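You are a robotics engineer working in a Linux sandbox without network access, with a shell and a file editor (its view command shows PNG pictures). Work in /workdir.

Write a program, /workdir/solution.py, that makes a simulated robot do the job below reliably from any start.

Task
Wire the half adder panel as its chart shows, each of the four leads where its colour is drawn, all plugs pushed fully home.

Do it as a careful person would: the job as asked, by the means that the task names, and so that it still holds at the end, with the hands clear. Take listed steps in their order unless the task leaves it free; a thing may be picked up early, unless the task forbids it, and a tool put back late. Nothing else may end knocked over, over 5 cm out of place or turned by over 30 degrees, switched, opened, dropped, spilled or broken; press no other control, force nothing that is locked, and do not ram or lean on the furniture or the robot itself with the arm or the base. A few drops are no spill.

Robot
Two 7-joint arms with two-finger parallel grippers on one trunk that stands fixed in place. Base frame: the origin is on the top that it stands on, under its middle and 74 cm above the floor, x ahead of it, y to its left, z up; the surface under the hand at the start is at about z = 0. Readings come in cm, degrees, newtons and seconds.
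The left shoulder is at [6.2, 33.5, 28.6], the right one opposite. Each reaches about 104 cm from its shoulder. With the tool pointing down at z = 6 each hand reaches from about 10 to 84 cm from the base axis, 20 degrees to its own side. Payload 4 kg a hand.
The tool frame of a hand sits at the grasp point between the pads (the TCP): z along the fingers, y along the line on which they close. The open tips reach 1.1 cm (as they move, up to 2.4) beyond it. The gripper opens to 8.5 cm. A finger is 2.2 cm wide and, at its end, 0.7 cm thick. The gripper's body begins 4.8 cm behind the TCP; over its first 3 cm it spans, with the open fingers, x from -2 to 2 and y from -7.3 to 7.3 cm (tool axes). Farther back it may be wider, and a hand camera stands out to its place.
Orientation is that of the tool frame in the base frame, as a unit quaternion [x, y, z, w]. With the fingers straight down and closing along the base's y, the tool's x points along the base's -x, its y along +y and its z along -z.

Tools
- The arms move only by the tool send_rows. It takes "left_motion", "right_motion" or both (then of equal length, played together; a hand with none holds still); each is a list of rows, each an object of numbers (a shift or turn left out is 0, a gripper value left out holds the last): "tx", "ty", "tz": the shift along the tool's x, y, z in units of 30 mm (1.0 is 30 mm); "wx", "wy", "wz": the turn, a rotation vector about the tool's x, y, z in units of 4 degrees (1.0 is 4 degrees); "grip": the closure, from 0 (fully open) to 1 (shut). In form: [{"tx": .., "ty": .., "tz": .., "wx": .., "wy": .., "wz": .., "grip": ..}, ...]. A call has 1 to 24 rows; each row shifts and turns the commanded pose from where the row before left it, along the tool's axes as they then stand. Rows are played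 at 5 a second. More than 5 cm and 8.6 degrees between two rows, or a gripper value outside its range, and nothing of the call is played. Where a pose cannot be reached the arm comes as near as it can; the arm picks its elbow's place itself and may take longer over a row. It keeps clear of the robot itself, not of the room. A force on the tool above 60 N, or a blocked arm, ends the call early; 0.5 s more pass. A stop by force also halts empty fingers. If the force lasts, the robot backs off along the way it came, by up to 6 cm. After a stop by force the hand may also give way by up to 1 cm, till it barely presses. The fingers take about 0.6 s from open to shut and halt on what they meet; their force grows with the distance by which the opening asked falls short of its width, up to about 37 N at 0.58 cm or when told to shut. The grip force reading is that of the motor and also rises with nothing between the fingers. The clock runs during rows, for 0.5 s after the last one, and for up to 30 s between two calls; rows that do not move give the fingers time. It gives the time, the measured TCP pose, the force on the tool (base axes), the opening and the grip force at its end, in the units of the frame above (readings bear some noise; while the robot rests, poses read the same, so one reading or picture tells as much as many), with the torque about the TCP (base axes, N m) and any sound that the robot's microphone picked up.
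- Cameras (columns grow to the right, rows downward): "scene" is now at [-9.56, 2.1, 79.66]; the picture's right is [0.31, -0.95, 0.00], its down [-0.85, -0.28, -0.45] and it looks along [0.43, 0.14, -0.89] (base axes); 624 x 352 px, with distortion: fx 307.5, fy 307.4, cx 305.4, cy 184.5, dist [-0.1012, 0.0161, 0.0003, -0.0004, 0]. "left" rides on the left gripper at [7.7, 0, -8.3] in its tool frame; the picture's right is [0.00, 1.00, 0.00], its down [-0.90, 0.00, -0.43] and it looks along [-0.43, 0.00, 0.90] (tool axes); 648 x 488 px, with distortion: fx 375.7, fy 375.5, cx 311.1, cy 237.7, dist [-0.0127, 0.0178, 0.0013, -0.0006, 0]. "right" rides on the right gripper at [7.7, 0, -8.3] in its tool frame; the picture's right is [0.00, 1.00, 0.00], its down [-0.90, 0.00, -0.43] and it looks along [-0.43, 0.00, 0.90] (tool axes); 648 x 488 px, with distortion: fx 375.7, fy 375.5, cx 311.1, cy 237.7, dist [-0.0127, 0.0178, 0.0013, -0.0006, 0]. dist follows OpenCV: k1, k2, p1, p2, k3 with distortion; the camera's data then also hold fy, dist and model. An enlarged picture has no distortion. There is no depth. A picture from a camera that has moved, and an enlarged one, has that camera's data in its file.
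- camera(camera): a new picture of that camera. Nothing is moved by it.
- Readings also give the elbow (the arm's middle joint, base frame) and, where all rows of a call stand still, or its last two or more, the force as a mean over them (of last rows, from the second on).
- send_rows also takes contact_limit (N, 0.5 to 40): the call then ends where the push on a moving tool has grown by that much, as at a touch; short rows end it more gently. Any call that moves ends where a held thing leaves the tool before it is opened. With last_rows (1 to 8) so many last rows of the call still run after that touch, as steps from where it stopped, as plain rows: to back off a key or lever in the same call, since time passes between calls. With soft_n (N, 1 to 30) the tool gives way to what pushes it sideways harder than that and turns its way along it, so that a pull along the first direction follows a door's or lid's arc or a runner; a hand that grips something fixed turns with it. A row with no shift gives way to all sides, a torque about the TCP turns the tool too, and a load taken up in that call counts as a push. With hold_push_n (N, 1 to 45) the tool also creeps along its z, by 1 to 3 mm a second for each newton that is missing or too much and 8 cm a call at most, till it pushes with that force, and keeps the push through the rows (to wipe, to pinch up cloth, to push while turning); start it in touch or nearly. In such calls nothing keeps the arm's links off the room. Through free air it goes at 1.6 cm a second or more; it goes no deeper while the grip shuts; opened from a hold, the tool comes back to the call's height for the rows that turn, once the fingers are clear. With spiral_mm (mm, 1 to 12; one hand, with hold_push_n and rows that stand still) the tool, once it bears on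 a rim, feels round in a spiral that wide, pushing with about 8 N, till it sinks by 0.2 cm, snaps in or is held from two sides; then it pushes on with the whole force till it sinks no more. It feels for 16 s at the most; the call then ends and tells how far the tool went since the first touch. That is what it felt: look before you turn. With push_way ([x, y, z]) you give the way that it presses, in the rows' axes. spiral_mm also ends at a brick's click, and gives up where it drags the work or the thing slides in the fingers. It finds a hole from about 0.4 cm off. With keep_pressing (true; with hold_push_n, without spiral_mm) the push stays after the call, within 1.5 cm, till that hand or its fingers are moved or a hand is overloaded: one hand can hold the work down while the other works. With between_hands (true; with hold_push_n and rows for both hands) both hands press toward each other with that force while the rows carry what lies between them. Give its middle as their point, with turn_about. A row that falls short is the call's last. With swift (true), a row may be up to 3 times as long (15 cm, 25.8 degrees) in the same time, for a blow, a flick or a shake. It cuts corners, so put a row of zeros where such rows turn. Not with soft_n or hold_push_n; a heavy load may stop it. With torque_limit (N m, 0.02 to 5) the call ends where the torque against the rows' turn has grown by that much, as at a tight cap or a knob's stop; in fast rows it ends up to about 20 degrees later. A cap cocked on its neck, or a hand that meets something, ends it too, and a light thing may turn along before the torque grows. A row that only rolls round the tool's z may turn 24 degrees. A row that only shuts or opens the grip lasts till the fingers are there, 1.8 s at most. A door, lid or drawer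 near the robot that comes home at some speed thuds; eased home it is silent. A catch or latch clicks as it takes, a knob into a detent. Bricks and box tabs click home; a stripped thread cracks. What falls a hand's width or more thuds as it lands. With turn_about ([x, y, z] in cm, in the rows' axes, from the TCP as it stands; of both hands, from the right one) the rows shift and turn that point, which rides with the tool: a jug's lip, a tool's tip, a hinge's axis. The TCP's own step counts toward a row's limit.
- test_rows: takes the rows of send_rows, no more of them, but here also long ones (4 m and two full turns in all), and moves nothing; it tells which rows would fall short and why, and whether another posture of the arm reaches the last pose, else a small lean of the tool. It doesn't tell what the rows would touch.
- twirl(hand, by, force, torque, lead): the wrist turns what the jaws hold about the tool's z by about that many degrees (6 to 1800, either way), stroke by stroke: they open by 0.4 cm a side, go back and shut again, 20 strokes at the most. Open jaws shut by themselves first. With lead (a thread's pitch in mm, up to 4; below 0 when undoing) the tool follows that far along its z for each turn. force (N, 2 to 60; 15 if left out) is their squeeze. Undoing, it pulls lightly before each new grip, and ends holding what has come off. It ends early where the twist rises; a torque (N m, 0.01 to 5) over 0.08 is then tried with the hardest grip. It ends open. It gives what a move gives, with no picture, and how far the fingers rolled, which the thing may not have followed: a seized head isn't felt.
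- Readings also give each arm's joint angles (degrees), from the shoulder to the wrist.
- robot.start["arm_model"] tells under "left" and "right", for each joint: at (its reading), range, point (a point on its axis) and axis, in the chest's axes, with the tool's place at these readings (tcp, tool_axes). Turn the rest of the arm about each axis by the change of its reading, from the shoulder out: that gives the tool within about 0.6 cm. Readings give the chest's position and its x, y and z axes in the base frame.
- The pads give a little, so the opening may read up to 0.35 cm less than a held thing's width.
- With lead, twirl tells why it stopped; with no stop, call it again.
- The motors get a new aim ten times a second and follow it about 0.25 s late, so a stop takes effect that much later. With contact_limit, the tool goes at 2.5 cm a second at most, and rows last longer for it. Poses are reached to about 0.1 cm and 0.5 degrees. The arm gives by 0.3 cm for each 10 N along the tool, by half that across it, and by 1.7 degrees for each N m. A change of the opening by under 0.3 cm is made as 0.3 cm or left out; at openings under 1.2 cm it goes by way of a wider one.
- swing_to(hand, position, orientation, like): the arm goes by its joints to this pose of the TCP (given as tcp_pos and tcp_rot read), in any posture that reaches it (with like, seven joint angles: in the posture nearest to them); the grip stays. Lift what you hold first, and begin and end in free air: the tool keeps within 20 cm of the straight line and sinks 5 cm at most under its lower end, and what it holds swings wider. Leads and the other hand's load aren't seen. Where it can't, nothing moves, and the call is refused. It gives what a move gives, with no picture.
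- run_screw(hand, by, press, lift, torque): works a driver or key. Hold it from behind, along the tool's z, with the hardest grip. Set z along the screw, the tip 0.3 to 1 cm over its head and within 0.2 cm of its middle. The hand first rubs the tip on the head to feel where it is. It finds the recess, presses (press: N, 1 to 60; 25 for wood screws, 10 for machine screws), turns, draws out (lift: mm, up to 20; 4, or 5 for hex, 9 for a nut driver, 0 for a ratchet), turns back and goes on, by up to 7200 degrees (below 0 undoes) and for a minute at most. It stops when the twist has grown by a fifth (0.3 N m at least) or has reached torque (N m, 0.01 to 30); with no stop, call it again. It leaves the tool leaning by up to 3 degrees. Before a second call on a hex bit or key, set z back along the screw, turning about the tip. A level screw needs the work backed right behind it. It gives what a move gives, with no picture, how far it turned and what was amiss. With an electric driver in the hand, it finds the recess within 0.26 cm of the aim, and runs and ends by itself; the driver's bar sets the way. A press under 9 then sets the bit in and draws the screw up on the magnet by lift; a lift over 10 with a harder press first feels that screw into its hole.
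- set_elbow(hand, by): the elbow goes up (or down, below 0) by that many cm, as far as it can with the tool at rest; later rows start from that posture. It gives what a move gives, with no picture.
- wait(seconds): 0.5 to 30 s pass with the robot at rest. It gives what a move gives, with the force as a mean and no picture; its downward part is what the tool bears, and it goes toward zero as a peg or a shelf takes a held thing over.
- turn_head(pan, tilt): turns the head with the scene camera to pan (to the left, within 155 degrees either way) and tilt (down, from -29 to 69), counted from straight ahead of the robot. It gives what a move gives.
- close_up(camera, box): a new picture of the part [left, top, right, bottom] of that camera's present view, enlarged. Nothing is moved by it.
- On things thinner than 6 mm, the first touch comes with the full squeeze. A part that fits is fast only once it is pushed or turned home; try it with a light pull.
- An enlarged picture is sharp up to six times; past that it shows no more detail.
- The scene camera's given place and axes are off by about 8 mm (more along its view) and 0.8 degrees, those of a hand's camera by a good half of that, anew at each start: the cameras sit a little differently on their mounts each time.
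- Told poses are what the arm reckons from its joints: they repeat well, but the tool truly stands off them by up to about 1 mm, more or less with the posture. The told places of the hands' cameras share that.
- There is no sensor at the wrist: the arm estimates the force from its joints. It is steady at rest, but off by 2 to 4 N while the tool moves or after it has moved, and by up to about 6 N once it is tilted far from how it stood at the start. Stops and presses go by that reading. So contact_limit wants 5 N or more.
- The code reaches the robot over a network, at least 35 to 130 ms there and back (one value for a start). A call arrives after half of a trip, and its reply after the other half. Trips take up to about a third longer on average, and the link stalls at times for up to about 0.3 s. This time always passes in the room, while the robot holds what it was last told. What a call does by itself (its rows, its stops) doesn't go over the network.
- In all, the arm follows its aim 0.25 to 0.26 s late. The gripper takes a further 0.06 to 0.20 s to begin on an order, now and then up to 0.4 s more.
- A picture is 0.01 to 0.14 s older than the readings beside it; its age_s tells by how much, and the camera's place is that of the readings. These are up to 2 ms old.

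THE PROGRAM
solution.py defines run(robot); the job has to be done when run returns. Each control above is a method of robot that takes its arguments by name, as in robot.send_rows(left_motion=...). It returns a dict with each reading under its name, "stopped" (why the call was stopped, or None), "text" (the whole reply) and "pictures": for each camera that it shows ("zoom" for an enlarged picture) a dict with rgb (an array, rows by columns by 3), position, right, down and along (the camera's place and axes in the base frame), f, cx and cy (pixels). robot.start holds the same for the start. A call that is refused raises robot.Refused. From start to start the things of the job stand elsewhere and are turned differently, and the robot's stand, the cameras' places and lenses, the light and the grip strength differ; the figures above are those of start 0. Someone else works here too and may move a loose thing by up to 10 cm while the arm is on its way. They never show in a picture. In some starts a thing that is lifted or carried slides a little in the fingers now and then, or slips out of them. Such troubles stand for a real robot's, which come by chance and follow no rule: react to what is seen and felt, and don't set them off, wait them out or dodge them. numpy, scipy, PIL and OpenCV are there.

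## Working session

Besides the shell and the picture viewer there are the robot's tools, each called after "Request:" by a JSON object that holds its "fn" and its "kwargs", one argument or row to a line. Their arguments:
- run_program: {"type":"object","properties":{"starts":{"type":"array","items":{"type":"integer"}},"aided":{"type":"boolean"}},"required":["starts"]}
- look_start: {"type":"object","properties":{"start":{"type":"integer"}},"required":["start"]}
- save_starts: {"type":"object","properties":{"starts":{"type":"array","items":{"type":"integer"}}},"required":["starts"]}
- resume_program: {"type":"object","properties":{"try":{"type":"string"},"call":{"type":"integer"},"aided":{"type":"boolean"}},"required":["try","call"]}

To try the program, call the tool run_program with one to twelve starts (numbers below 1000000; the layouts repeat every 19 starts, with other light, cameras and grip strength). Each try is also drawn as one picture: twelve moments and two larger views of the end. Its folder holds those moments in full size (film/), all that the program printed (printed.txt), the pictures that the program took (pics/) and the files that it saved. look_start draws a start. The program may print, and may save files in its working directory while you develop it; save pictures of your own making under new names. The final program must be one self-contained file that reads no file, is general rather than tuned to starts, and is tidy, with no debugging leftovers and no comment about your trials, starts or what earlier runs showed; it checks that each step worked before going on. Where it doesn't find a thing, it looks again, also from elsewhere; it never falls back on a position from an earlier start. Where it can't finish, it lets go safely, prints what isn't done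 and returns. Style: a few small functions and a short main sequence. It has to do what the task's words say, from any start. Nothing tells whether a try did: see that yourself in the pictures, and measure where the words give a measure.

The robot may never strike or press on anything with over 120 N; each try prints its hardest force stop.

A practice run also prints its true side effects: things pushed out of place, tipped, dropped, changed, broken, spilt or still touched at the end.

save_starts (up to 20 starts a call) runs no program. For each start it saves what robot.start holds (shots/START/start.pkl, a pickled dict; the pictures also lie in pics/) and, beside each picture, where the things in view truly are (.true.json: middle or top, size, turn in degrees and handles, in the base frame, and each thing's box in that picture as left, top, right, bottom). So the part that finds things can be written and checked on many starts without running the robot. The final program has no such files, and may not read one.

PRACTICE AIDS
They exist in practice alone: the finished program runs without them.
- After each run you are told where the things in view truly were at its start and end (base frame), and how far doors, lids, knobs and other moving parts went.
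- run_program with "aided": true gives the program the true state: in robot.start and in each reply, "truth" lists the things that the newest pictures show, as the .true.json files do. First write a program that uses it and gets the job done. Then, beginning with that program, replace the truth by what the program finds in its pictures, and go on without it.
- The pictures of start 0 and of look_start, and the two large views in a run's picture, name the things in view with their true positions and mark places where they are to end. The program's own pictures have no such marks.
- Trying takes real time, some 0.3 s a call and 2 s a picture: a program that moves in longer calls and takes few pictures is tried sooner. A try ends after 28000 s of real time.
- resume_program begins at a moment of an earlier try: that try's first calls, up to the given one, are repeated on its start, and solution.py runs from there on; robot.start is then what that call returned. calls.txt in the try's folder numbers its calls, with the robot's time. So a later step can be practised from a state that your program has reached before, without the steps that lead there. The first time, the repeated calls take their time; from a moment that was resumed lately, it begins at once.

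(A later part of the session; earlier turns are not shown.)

```bash
cd /workdir; cut -c1-330 runs/037_start46/log.txt
```

```text
[    0| 785] [  26.1   36.    25.6  112.7   -0.3   81.1 -141. ] [[-0.49  0.5  -0.71 24.61]
 [ 0.51  0.83  0.23 34.11]
 [ 0.71 -0.25 -0.66 16.67]
 [ 0.    0.    0.    1.  ]] [-2.   0.  -1.3] 1.24
[  730| 789] from [  26.   36.   26.  113.   -0.   81. -141.] to [  30.   29.   21.  114.   -3.   86. -116.] got [  30.   29.   21.  114.   -2.   86. -116.] dt 2.1 direct 2.0 [-0.5  1.2 -0.4]
[  732| 793] from [  30.   29.   21.  114.   -2.   86. -116.] to [ 34.  22.  15. 115.  -5.  91. -90.] got [ 34.  22.  15. 115.  -5.  90. -90.] dt 2.0 direct 2.0 [-1.1  0.9  0. ]
[  734| 797] from [ 34.  22.  15. 115.  -5.  90. -90.] to [ 38.  15.  10. 116.  -7.  95. -65.] got [ 37.  15.   9. 116.  -7.  95. -65.] dt 2.0 direct 2.0 [-1.9  0.7 -1.4]
[  736| 802] from [ 37.  15.   9. 116.  -7.  95. -65.] to [ 42.   8.   5. 117.  -9. 100. -39.] got [ 38.   8.   1. 117.  -9. 100. -40.] dt 2.1 direct 2.0 [-1.7  0.  -0.2]
[  738| 807] from [ 38.   8.   1. 117.  -9. 100. -40.] to [ 46.   0.   0. 118. -11. 105. -14.] got [ 41.   0.  -5. 118. -11. 105. -14.] dt 2.0 direct 2.0 [-1.4  0.2 -1.2]
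```

```bash
cd /workdir; ls; cat build.sh; wc -l src/*.py; cat src/0_head.py
```

```text
build.sh
dev
pics
runs
shots
solution.py
src
src_v1
src_v2
src_v3
src_v4
src_v5
src_v6
src_v7
start0
#!/bin/sh
cd /workdir
if [ "$1" = final ]; then cat src/*.py > solution.py; else cat src/*.py dev/hooks.py $1 > solution.py; fi
python -c "import ast;ast.parse(open('solution.py').read())"; wc -l solution.py
  131 src/0_head.py
  316 src/1_vision.py
  392 src/2_arms.py
  553 src/3_task.py
 1392 total
"""Wires the half adder panel as its chart shows.

A plug that lies flat is taken with the hand leaning by about 45 degrees, so that a quarter turn
stands it upright with the hand leaning the other way and its camera facing pin and socket.
Lengths are in cm and angles in degrees. A pose is a 4 x 4 matrix in the base frame. A plug's
frame sits in the middle of its body's front face, with z along the pin.
"""
from contextlib import suppress
from functools import reduce
from itertools import islice, product

import cv2
import numpy as np
from scipy.ndimage import map_coordinates
from scipy.optimize import least_squares, linear_sum_assignment
from scipy.sparse import csr_matrix
from scipy.sparse.csgraph import dijkstra
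from scipy.spatial.transform import Rotation

EX, EY, UP = np.eye(3)
RANDOM = np.random.default_rng(0)

# The panel, from the middle of its sockets: the input column, then the gate column, far to near.
SOCKETS = np.array([[x, y, 0.0] for y in (4.2, -4.2) for x in (5.4, 2.2, -2.2, -5.4)])
SOCKET_NAMES = ["A upper", "A lower", "B upper", "B lower", "XOR upper", "XOR lower", "AND upper", "AND lower"]
ORDER = (4, 0, 1, 5, 2, 6, 7, 3)
SOCKET_RADIUS = 0.73
PANEL_TOP = 3.4

# The chart leans back and draws the sockets enlarged.
CHART_SLOPE, CHART_SCALE = 62.0, 1.49

# Each lead's colour as log(red / green) and log(blue / green), after white balance.
HUES = {"red": (1.45, -0.1), "yellow": (0.27, -1.8), "blue": (-0.55, 0.75), "green": (-1.0, -0.6)}

# The plug: its pin's length, and its eight-sided body as (z, half the width across flats).
PIN = 1.4
BODY = np.array([[r * np.cos(a) / np.cos(np.pi / 8), r * np.sin(a) / np.cos(np.pi / 8), z]
                 for z, r in ((0.0, 0.55), (-0.06, 0.61), (-2.67, 0.61), (-3.02, 0.44), (-3.1, 0.3))
                 for a in np.pi / 8 + np.arange(8) * np.pi / 4])
NOSE, TAIL = np.maximum(BODY[:24], [-1, -1, -0.3]), np.minimum(BODY[8:], [1, 1, -2.3])
MIDDLE = np.array([0, 0, -1.5])
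OUTLINE_POINTS = 72
CORD_REACH = 26.0

PIN_DOWN = np.diag([1.0, -1.0, -1.0])

# Boxes, from the table under the sockets' middle: table, two walls, panel, and the kit next to it.
# The table's lies a little low, since the fingertips may come close to it.
FIXTURES = np.array([[(-99, -199, -50), (99, 99, -0.5)], [(-99, 30.3, -50), (99, 99, 199)],
                     [(46, -199, -50), (99, 99, 199)], [(-8.2, -12.9, -50), (8.2, 8.95, PANEL_TOP)],
                     [(-20, -99, -50), (99, -37, 7.5)], [(-20, -99, -50), (99, -48, 14)], [(19, -99, -50), (99, -38, 28)]])
MAST = [((0, 0, 0), (0, 0, 6), 5.0), ((6.7, 0, 9.3), (-8, 0, 13.3), 4.0), ((0, 0, 12), (-15, 0, 70), 3.0),
        ((-15, 0, 74), (-10, 2, 80), 9.0)]

# Balls that enclose the hand: x, y, z and radius in the tool frame.
HAND_BALLS = np.array([(x, side * y, z, r) for side in (1, -1) for x, y, z, r in (
    (-0.75, 1.45, 2.0, 0.35), (0.75, 1.45, 2.0, 0.35), (-0.45, 1.8, 1.2, 0.7), (0.45, 1.8, 1.2, 0.7),
    (-0.45, 1.8, 0.1, 0.7), (0.45, 1.8, 0.1, 0.7), (0, 1.9, -1.6, 1.4), (0, 2.8, -4, 2.0), (0, 4.7, -6.8, 1.9),
    (0, 1.6, -6.8, 2.4), (5.6, 2.4, -15.4, 2.6))]
    + [(0, 0, z, r) for z, r in ((-10.5, 4.2), (-15, 4.7), (-20, 4.8), (-25.5, 5.3), (-31, 5.8))]
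    + [(8.35, 0, -10, 2.0), (5.5, 0, -11.5, 1.8), (-4, 0, -10.5, 2.6)])
# Balls that enclose the arm: joint, share of the link beyond it, offset along the joint's axis, and radius.
ARM_BALLS = ([(1, share, 0, 6.3) for share in (0.35, 0.55, 0.8)] + [(3, share, 0, 5.8) for share in (0.25, 0.5, 0.75)]
             + [(joint, 0, side * offset, r) for joint, offset, r in ((3, 3.3, 6.2), (5, 4.2, 4.6)) for side in (1, -1)])

JAWS_OPEN = 0.76
FINGER_TIP = np.array([[-1.1, 0, 2.35], [1.1, 0, 2.35]])
CAMERA_AT = np.array([7.7, 0.0, -8.3])
HOVER, TRAVEL_FLOOR, ELBOW_BACK = 13.8, 10.5, -22.0
LONGEST_SWING = np.array([60, 50, 60, 50, 80, 60, 130])
GIVE = 0.018  # cm per newton
SWITCH_COST = 80
LOOKOUTS = (-19, 16, 0, -32, 25)
TRIES = 4
# Each push on a plug in newtons, with how far the plug may still seem to stand out after it.
PUSHES = ((26, 0.07), (31, 0.1), (36, 0.12))
# The same allowance for each inspection of the whole panel.
ALLOWANCES = (0.035, 0.06, 0.09, 0.12, 0.12)


class Setback(Exception):
    """A step did not work; the caller may look again and start over."""


# ---------------------------------------------------------------- geometry

def unit(v):
    return v / np.linalg.norm(v, axis=-1, keepdims=True)


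def turn(axis, degrees):
    """Rotation matrices about one axis, for any array of angles."""
    angle = np.radians(np.asarray(degrees, float))[..., None, None]
    cross = np.cross(np.eye(3), axis)
    return np.eye(3) + np.sin(angle) * cross + (1 - np.cos(angle)) * (cross @ cross)


def pose(position=(0, 0, 0), rotation=np.eye(3)):
    matrix = np.eye(4)
    matrix[:3, :3], matrix[:3, 3] = rotation, position
    return matrix


def nudge(x):
    """The pose of a shift followed by a rotation vector."""
    return pose(x[:3], Rotation.from_rotvec(x[3:6], degrees=True).as_matrix())


def place(frame, points):
    return np.asarray(points, float) @ frame[:3, :3].T + frame[:3, 3]


def shifted(frame, by):
    return pose(frame[:3, 3] + by, frame[:3, :3])


def axes_of(z, y):
    """The rotation with this z axis and its y axis as near to y as can be."""
    x = unit(np.cross(y, z))
    return np.stack([x, np.cross(z, x), z], -1)


def segment_distance(points, a, b):
    along = np.clip((points - a) @ (b - a) / ((b - a) @ (b - a)), 0, 1)
    return np.linalg.norm(points - a - along[..., None] * (b - a), axis=-1)


def circle(count):
    return turn(UP, np.arange(count) * 360 / count) @ EX
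```

```bash
cd /workdir; cat src/2_arms.py
```

```text
# ---------------------------------------------------------------- the room and the arms

class Room:
    """What is known of the bench, and so what the arms must keep clear of."""

    def __init__(self):
        self.panel, self.chart, self.wiring = None, None, None
        self.loose = {colour: [] for colour in HUES}
        self.seated, self.views, self.setbacks = set(), [], 0

    def whim(self, count):
        """Random extra costs that grow with the setbacks in a row, so that a new try goes another way."""
        return 50 * self.setbacks * RANDOM.random(count)

    def socket(self, index):
        return place(self.panel, SOCKETS[index])

    def partner(self, index):
        """The socket at the other end of the same lead."""
        return next(other for other in ORDER if other != index and self.wiring[other] == self.wiring[index])

    def anchor(self, colour):
        """Where a lead's cord leaves its first plug, once that is plugged in."""
        return next((self.socket(index) + 4 * UP for index in self.seated if self.wiring[index] == colour), None)

    def is_loose(self, plug):
        """Whether what looks like a plug is neither plugged in nor part of the chart or the kit."""
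        middle = place(plug, MIDDLE)
        in_socket = any(np.linalg.norm((middle - self.socket(index))[:2]) < 0.9 for index in self.seated)
        return not in_socket and middle[2] < 8 and self.distance(middle, []) > -0.5

    def note(self, views, colour, plugs):
        """Replaces the loose plugs of one colour that these views should show by those that they do show."""
        unseen = [plug for plug in self.loose[colour] if not all(view.shows(place(plug, MIDDLE)) for view in views)]
        self.loose[colour] = [plug for plug in plugs if self.is_loose(plug)] + unseen

    def crowding(self, socket, hand):
        """A cost for the plugs that are plugged in under a hand at a socket, and so in its camera's way."""
        eye = place(hand, CAMERA_AT)
        return sum(250 / (1 + (segment_distance(other[:2], socket[:2], eye[:2]) / 1.5) ** 3)
                   for other in map(self.socket, self.seated) if np.linalg.norm(other - socket) > 1)

    def is_bare(self, points):
        """Whether the latest views show no lead at any of these points."""
        return np.min([view.sample(view.tint(), points) for view in self.views], 0).max() < 0.5

    def boxes(self):
        """Frame, low corner and high corner of the table, walls, panel, neighbouring kit and chart."""
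        table = pose(self.panel[:3, 3] - PANEL_TOP * UP)
        chart = pose([12, 0, 0]) if self.chart is None else self.chart
        half_width = 40 if self.chart is None else 22.5
        return [(table, *corners) for corners in FIXTURES] + [
            (table @ chart @ pose(rotation=turn(EY, -CHART_SLOPE)), (0, -half_width, -15), (31, half_width, 1))]

    def rods(self, but=None):
        """Ends and radius of the mast's parts and of every known plug but the one at a point."""
        plugs = sum(self.loose.values(), []) + [pose(self.socket(index), PIN_DOWN) for index in self.seated]
        return MAST + [(*place(plug, [[0, 0, -0.2], [0, 0, -3.1]]), 0.62) for plug in plugs
                       if but is None or np.linalg.norm(plug[:3, 3] - but) > 0.3]

    def distance(self, points, rods):
        gaps = [segment_distance(points, np.array(a), np.array(b)) - radius for a, b, radius in rods]
        for frame, low, high in self.boxes():
            local = place(np.linalg.inv(frame), points)
            out = np.maximum(low - local, local - high)
            gaps.append(np.linalg.norm(np.maximum(out, 0), axis=-1) + np.minimum(out.max(-1), 0))
        return reduce(np.minimum, gaps)


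class Kinematics:
    """An arm's joints. Postures are rows of seven joint angles."""

    def __init__(self, start, side):
        model = start["arm_model"][side]
        self.at, self.axes = np.array(model["at"]), unit(np.array(model["axis"]))
        self.limits = np.array(model["range"], float).T
        self.points = np.array(model["point"] + [model["tcp"]]) + start["chest position"]
        self.tool = Rotation.from_quat(start[f"{side}_tcp_rot"]).as_matrix()
        self.signs = np.array([-1, 1, 1, 1, 1, 1, 1] if side == "left" else [1, 1, -1, 1, -1, 1, -1])
        self.shoulder = np.append(self.points[0, :2], self.points[1, 2])
        self.lengths = np.linalg.norm(np.diff(self.points[1::2], axis=0), axis=1)

    def forward(self, q):
        """Points on the joints' axes and the TCP, the tool's rotation, and the joints' axes."""
        rotation = np.broadcast_to(np.eye(3), q.shape[:-1] + (3, 3))
        points, axes = [np.broadcast_to(self.points[0], q.shape[:-1] + (3,))], []
        for j, axis in enumerate(self.axes):
            axes.append(rotation @ axis)
            rotation = rotation @ turn(axis, q[..., j] - self.at[j])
            points.append(points[-1] + rotation @ (self.points[j + 1] - self.points[j]))
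        return np.stack(points, -2), rotation @ self.tool, np.stack(axes, -2)

    def slack(self, q):
        return np.minimum(q - self.limits[0], self.limits[1] - q).min(-1)

    def postures(self, target):
        """Postures that roughly reach a pose, for a range of places of the elbow."""
        upper, fore, hand = self.lengths
        to_wrist = place(target, [0, 0, -hand]) - self.shoulder
        span, way = np.linalg.norm(to_wrist), unit(to_wrist)
        along = (upper ** 2 - fore ** 2 + span ** 2) / (2 * span)
        if abs(along) > upper - 1:
            return np.zeros((0, 7))
        aside = turn(way, np.arange(-70, 71, 10)) @ unit(UP - way * way[2])
        elbow = along * way + np.sqrt(upper ** 2 - along ** 2) * aside
        u, f = unit(elbow), unit(to_wrist - elbow)
        hinge = np.cross(u, f)
        first = Rotation.from_matrix(axes_of(u, hinge)).as_euler("ZYZ", degrees=True)
        last = Rotation.from_matrix(axes_of(f, hinge).swapaxes(1, 2) @ target[:3, :3]).as_euler("ZYZ", degrees=True)
        bend = np.degrees(np.arccos((u * f).sum(-1)))[:, None]
        q = np.vstack([np.hstack([a, bend, b + [0, 0, 180]])
                       for a in (first, first * [1, -1, 1] + [180, 0, 180])
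                       for b in (last, last * [1, -1, 1] + [180, 0, 180])])
        q = (q * self.signs + 180) % 360 - 180
        return q[self.slack(q) > 4]

    def refine(self, q, position, rotation=None):
        """Brings postures to a position, and to a rotation if given, by the least joint motion."""
        for _ in range(3):
            points, tool, axes = self.forward(q)
            effect, error = np.cross(axes, points[:, 7:] - points[:, :7]), position - points[:, 7]
            if rotation is not None:
                effect = np.concatenate([effect, 20 * axes], -1)
                error = np.hstack([error, 20 * Rotation.from_matrix(rotation @ tool.swapaxes(1, 2)).as_rotvec()])
            damped = effect.swapaxes(1, 2) @ effect + np.eye(error.shape[1])
            q = q + np.degrees(effect @ np.linalg.solve(damped, error[..., None]))[..., 0]
        return q


class Arm(Kinematics):
    """One arm with its camera: plans clear of the room, moves and looks."""

    def __init__(self, robot, side, readings, room):
        super().__init__(robot.start, side)
        self.robot, self.side, self.readings, self.room = robot, side, readings, room
        self.other, self.parked, self.unloaded = None, False, np.zeros(3)
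        self.lead, self.hold = None, None  # The held plug's colour, and the tool's pose in that plug's frame.
        self.lens = View(robot.start["pictures"][side], hand=self.tcp)
        self.mount, self.white = np.eye(4), np.ones(3)

    def reading(self, name):
        return np.array(self.readings[f"{self.side}_{name}"], float)

    @property
    def q(self):
        return self.reading("joint angles")

    @property
    def tcp(self):
        return pose(self.reading("tcp_pos"), Rotation.from_quat(self.reading("tcp_rot")).as_matrix())

    @property
    def plug(self):
        """The pose of the held plug."""
        return self.tcp @ np.linalg.inv(self.hold)

    @property
    def tip(self):
        return place(self.plug, PIN * UP)

    @property
    def tilt(self):
        """How far the held plug is from standing upright."""
        return np.degrees(np.arccos(np.clip(-self.plug[2, 2], -1, 1)))

    @property
    def has_plug(self):
        return 1.05 < self.reading("gripper_width") < 1.45

    # Planning

    def clearance(self, q, rods):
        """For each posture, the least gap of the fingertips and that of all the rest."""
        points, tool, axes = self.forward(q)
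        links = [points[:, j] + share * (points[:, j + 2] - points[:, j]) + offset * axes[:, j]
                 for j, share, offset, _ in ARM_BALLS]
        balls = np.concatenate([points[:, 7:] + HAND_BALLS[:, :3] @ tool.swapaxes(1, 2), np.stack(links, 1)], 1)
        columns = [(arm.shoulder * [1, 1, 0], arm.shoulder, 5.2) for arm in (self, self.other)]
        gaps = self.room.distance(balls, rods + columns) - np.append(HAND_BALLS[:, 3], [r for *_, r in ARM_BALLS])
        tips = np.append(HAND_BALLS[:, 3] < 1, np.zeros(len(ARM_BALLS), bool))
        return gaps[:, tips].min(1), gaps[:, ~tips].min(1)

    def rods(self):
        points = self.forward(self.q)[0]
        return [(points[a], points[a + 2], radius) for a, radius in ((1, 7), (3, 6.5), (5, 10))]

    def stances(self, paths, but=None, penalties=None):
        """For some paths of poses: postures from which rows can follow one, their costs, and which it is."""
        found = [(np.zeros((0, 7)), np.zeros(0), np.zeros(0, int))]
        rods = self.room.rods(but) + (self.other.rods() if self.other.parked else [])
        for index, poses in enumerate(paths):
            trail = [self.postures(poses[0])]
            if not len(trail[0]):
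                continue
            for target in poses:
                trail.append(self.refine(trail[-1], target[:3, 3], target[:3, :3]))
            trail = np.array(trail[1:])
            tips, rest = np.reshape(self.clearance(np.vstack(trail), rods), (2, len(poses), -1)).min(1)
            slack, drift = self.slack(trail).min(0), np.abs(trail - trail[0]).max((0, 2))
            awkward = 200 * self.forward(trail[-1])[2][:, 3, 2] ** 2 + 0.3 * np.abs(trail[-1, :, 2])
            tight = 150 * np.maximum(0, 0.5 - tips) + 60 * np.maximum(0, 1.5 - rest) + 4 * np.maximum(0, 15 - slack)
            good = (tips > 0) & (rest > 0) & (slack > 5) & (drift < 40)
            costs = tight + awkward + (penalties[index] if penalties else 0)
            found.append((trail[0, good], costs[good], np.full(good.sum(), index)))
        return [np.concatenate(part) for part in zip(*found)]

    def has_room(self, targets, but=None):
        """For each of some poses near the present one, whether the arm fits there."""
        targets = np.array(targets)
        q = self.refine(np.tile(self.q, (len(targets), 1)), targets[:, :3, 3], targets[:, :3, :3])
        return (np.minimum(*self.clearance(q, self.room.rods(but))) > 0) & (self.slack(q) > 2)

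    def tether(self, goals, drag):
        """The far end of the held lead, and how far from it the hand may go; a loose end may be dragged a bit."""
        anchor = self.room.anchor(self.lead)
        if anchor is not None:
            return anchor, CORD_REACH
        for plug in self.room.loose.get(self.lead, []):
            ends = self.forward(np.vstack([goals, self.q]))[0][:, 7]
            return plug[:3, 3], np.linalg.norm(ends - plug[:3, 3], axis=1).max(initial=CORD_REACH) + drag
        return np.zeros(3), np.inf

    def leeway(self, q, tether):
        """For each posture on a journey, the least of the arm's gaps and of the cord's slack."""
        tcps = self.forward(q)[0][:, 7]
        gaps = self.clearance(q, self.room.rods() + self.other.rods())[1]
        return np.min([gaps, tcps[:, 2] - TRAVEL_FLOOR, tether[1] - np.linalg.norm(tcps - tether[0], axis=1)], 0)

    def can_swing(self, start, goal, tether):
        q = np.linspace(start, goal, 12)
        gaps, heights = self.leeway(q, tether), self.forward(q)[0][:, 7, 2]
        return gaps.min() > min(0, gaps[0] - 0.2) and heights.min() > heights[[0, -1]].min() - 4

    def scatter(self, goals, spread, tether):
        """Random clear postures on the way to some goals; with little spread, the TCP keeps near the straight line."""
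        ends = RANDOM.choice(goals, 500)
        share, bend = RANDOM.random((500, 1)), spread * RANDOM.random((500, 1))
        line = (1 - share) * self.tcp[:3, 3] + share * self.forward(ends)[0][:, 7]
        q = (1 - share) * self.q + share * ends + bend * RANDOM.normal(0, 25, (500, 7))
        q = np.vstack([self.refine(q, line + bend * RANDOM.normal([0, 0, 6], 6, (500, 3))), q[:500 * (spread > 1)]])
        return q[(self.slack(q) > 3) & (self.forward(q)[0][:, 3, 0] > ELBOW_BACK) & (self.leeway(q, tether) > 0.3)]

    def cheapest_chain(self, nodes, links, costs, tether):
        """The cheapest chain of clear swings from the last node to one of the first, which have costs; or None."""
        for _ in range(100):
            totals, before = dijkstra(csr_matrix(links), indices=len(nodes) - 1, return_predecessors=True)
            chain = [np.argmin(totals[:len(costs)] + costs)]
            while before[chain[0]] >= 0:
                chain.insert(0, before[chain[0]])
            blocked = [(a, b) for a, b in zip(chain, chain[1:]) if not self.can_swing(nodes[a], nodes[b], tether)]
            if not blocked:
                return chain[1:]
            links[tuple(zip(*blocked))] = 0
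        return None

    def route(self, goals, costs):
        """The postures on a clear way to one of the goals, and which goal that is."""
        for spread in (0.5, 1, 1.3, 1.6, 2, 2, 2) if len(goals) else ():
            chosen = np.argsort(costs + effort(self.q, goals))[:int(30 * spread ** 3) + 2]
            tether = self.tether(goals[chosen], spread ** 4)
            nodes = np.vstack([goals[chosen], self.scatter(goals[chosen], spread, tether), self.q])
            links = (effort(nodes[:, None], nodes) + 25) * (np.abs(nodes[:, None] - nodes) < LONGEST_SWING).all(-1)
            if chain := self.cheapest_chain(nodes, links, costs[chosen], tether):
                return nodes[chain], chosen[chain[-1]]
            # The next round favours goals with the shoulder turned another way.
            costs = costs + 50 * spread ** 4 * (np.abs(goals - goals[chosen[0]])[:, :3].max(1) < 90)
        raise Setback(f"the {self.side} arm has no clear way")

    # Moving

    def call(self, control, **arguments):
        try:
            reply = getattr(self.robot, control)(**arguments)
        except self.robot.Refused as refusal:
            raise Setback(f"{control} was refused: {refusal}") from None
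        self.readings.update(reply)
        return reply

    def rows(self, rows, **options):
        return self.call("send_rows", **{f"{self.side}_motion": rows}, **options)["stopped"]

    def swing(self, q):
        """Swings to a posture; tells whether the robot found a way there."""
        points, tool, _ = self.forward(q)
        try:
            stop = self.call("swing_to", hand=self.side, position=points[7].tolist(), like=q.tolist(),
                             orientation=Rotation.from_matrix(tool).as_quat().tolist())["stopped"]
        except Setback:
            return False
        self.parked = False
        if stop:
            raise Setback(f"the {self.side} arm was stopped: {stop}")
        return True

    def travel(self, goals, costs, indices):
        """Goes to the cheapest of the stances to which there is a clear route; gives its path's index."""
        costs = costs + self.room.whim(len(goals))
        for refusals in range(1, 11):
            waypoints, best = self.route(goals, costs)
            if all(map(self.swing, waypoints)):
                return indices[best]
            costs = costs + 80 * (effort(goals[best], goals) < 40)
            if refusals % 3 == 0:
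                self.shift(2 * UP, contact_limit=12)
        raise Setback(f"the {self.side} arm finds no way")

    def visit(self, paths, *terms):
        """Goes to the first pose of whichever path suits best, with the other arm out of the way; gives the path."""
        self.other.park()
        return paths[self.travel(*self.stances(paths, *terms))]

    def park(self):
        if not self.parked:
            spot = [46, min(1.2 * self.shoulder[1], self.room.panel[1, 3] + 16), 70]
            goals, costs, indices = self.stances([[pose(spot, turn(EY, 125) @ turn(UP, roll))] for roll in range(0, 360, 30)])
            self.travel(goals, 10 * costs, indices)
            self.parked = True

    def move(self, target, step=3.0, **limits):
        """Goes straight to a pose by rows; tells why it was stopped, if it was."""
        change = np.linalg.inv(self.tcp) @ target
        spin = Rotation.from_matrix(change[:3, :3]).as_rotvec(degrees=True)
        count = 1 + int(max(np.linalg.norm(change[:3, 3]) / step, np.linalg.norm(spin) / 7))
        shifts = Rotation.from_rotvec(np.outer(-np.arange(count) / count, spin), degrees=True).apply(change[:3, 3])
        rows = [dict(zip(("tx", "ty", "tz", "wx", "wy", "wz"), (np.append(shift / 3, spin / 4) / count).tolist()))
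                for shift in shifts]
        for first in range(0, count, 24):
            if stop := self.rows(rows[first:first + 24], **limits):
                return stop
        return None

    def shift(self, by, step=3.0, **limits):
        return self.move(shifted(self.tcp, by), step, **limits)

    def aim(self, point, **limits):
        """Takes the held pin's tip to a point."""
        return self.shift(point - self.tip, **limits)

    def press(self, force):
        """Presses straight down with a force; circling a little keeps the held pin from binding."""
        spiral = np.tile(circle(8), (3, 1)) * np.linspace(0, 0.45, 24)[:, None]
        steps = (np.roll(spiral, -1, 0) - spiral) @ self.tcp[:3, :3] / 3
        self.rows([dict(zip(("tx", "ty", "tz"), step.tolist())) for step in steps],
                  hold_push_n=force + self.unloaded[2], push_way=(-self.tcp[2, :3]).tolist())

    def ease(self):
        """Gives way till the held plug bears no load."""
        for _ in range(10):
            load = self.reading("contact_force") - self.unloaded
            if np.linalg.norm(load) < 4.5:
                break
            self.shift(GIVE * load, 0.15)

    def grip(self, closure):
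        self.rows([{"grip": closure}])

    def look(self, at, zoom):
        """A picture from the hand once it has come to rest, enlarged round a point."""
        self.call("wait", seconds=0.5)
        self.lens.remount(self.mount)
        if zoom == 1:
            picture = self.call("camera", camera=self.side)["pictures"][self.side]
        else:
            size = np.array(self.lens.rgb.shape[1::-1])
            middle = self.lens.pixels(place(self.lens.hand @ np.linalg.inv(self.tcp), at))
            corner = np.clip(middle - size / zoom / 2, 0, size - size / zoom)
            box = np.append(corner, corner + size / zoom).astype(int).tolist()
            picture = self.call("close_up", camera=self.side, box=box)["pictures"]["zoom"]
        return View(picture, self.white, self.tcp, self.mount)

    def look_along(self, paths, at, zoom):
        """Views of a point from each pose of whichever path suits best."""
        path = self.visit(paths)
        views = [self.look(at, zoom)]
        for target in path[1:]:
            if self.move(target):
                raise Setback(f"the {self.side} arm was stopped")
            views.append(self.look(at, zoom))
        return views


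def effort(start, goal):
    """How far the joints have to go, the heavy ones counting more."""
    return np.linalg.norm((goal - start) * [1, 1.5, 1, 1, 0.7, 0.7, 0.6], axis=-1)


def handiest(arms, paths, *terms):
    """The arm that is best placed for any of some paths."""
    return min(arms, key=lambda arm: arm.stances(paths, *terms)[1].min(initial=1e4) + SWITCH_COST * arm.parked
               + arm.room.whim(1))
```

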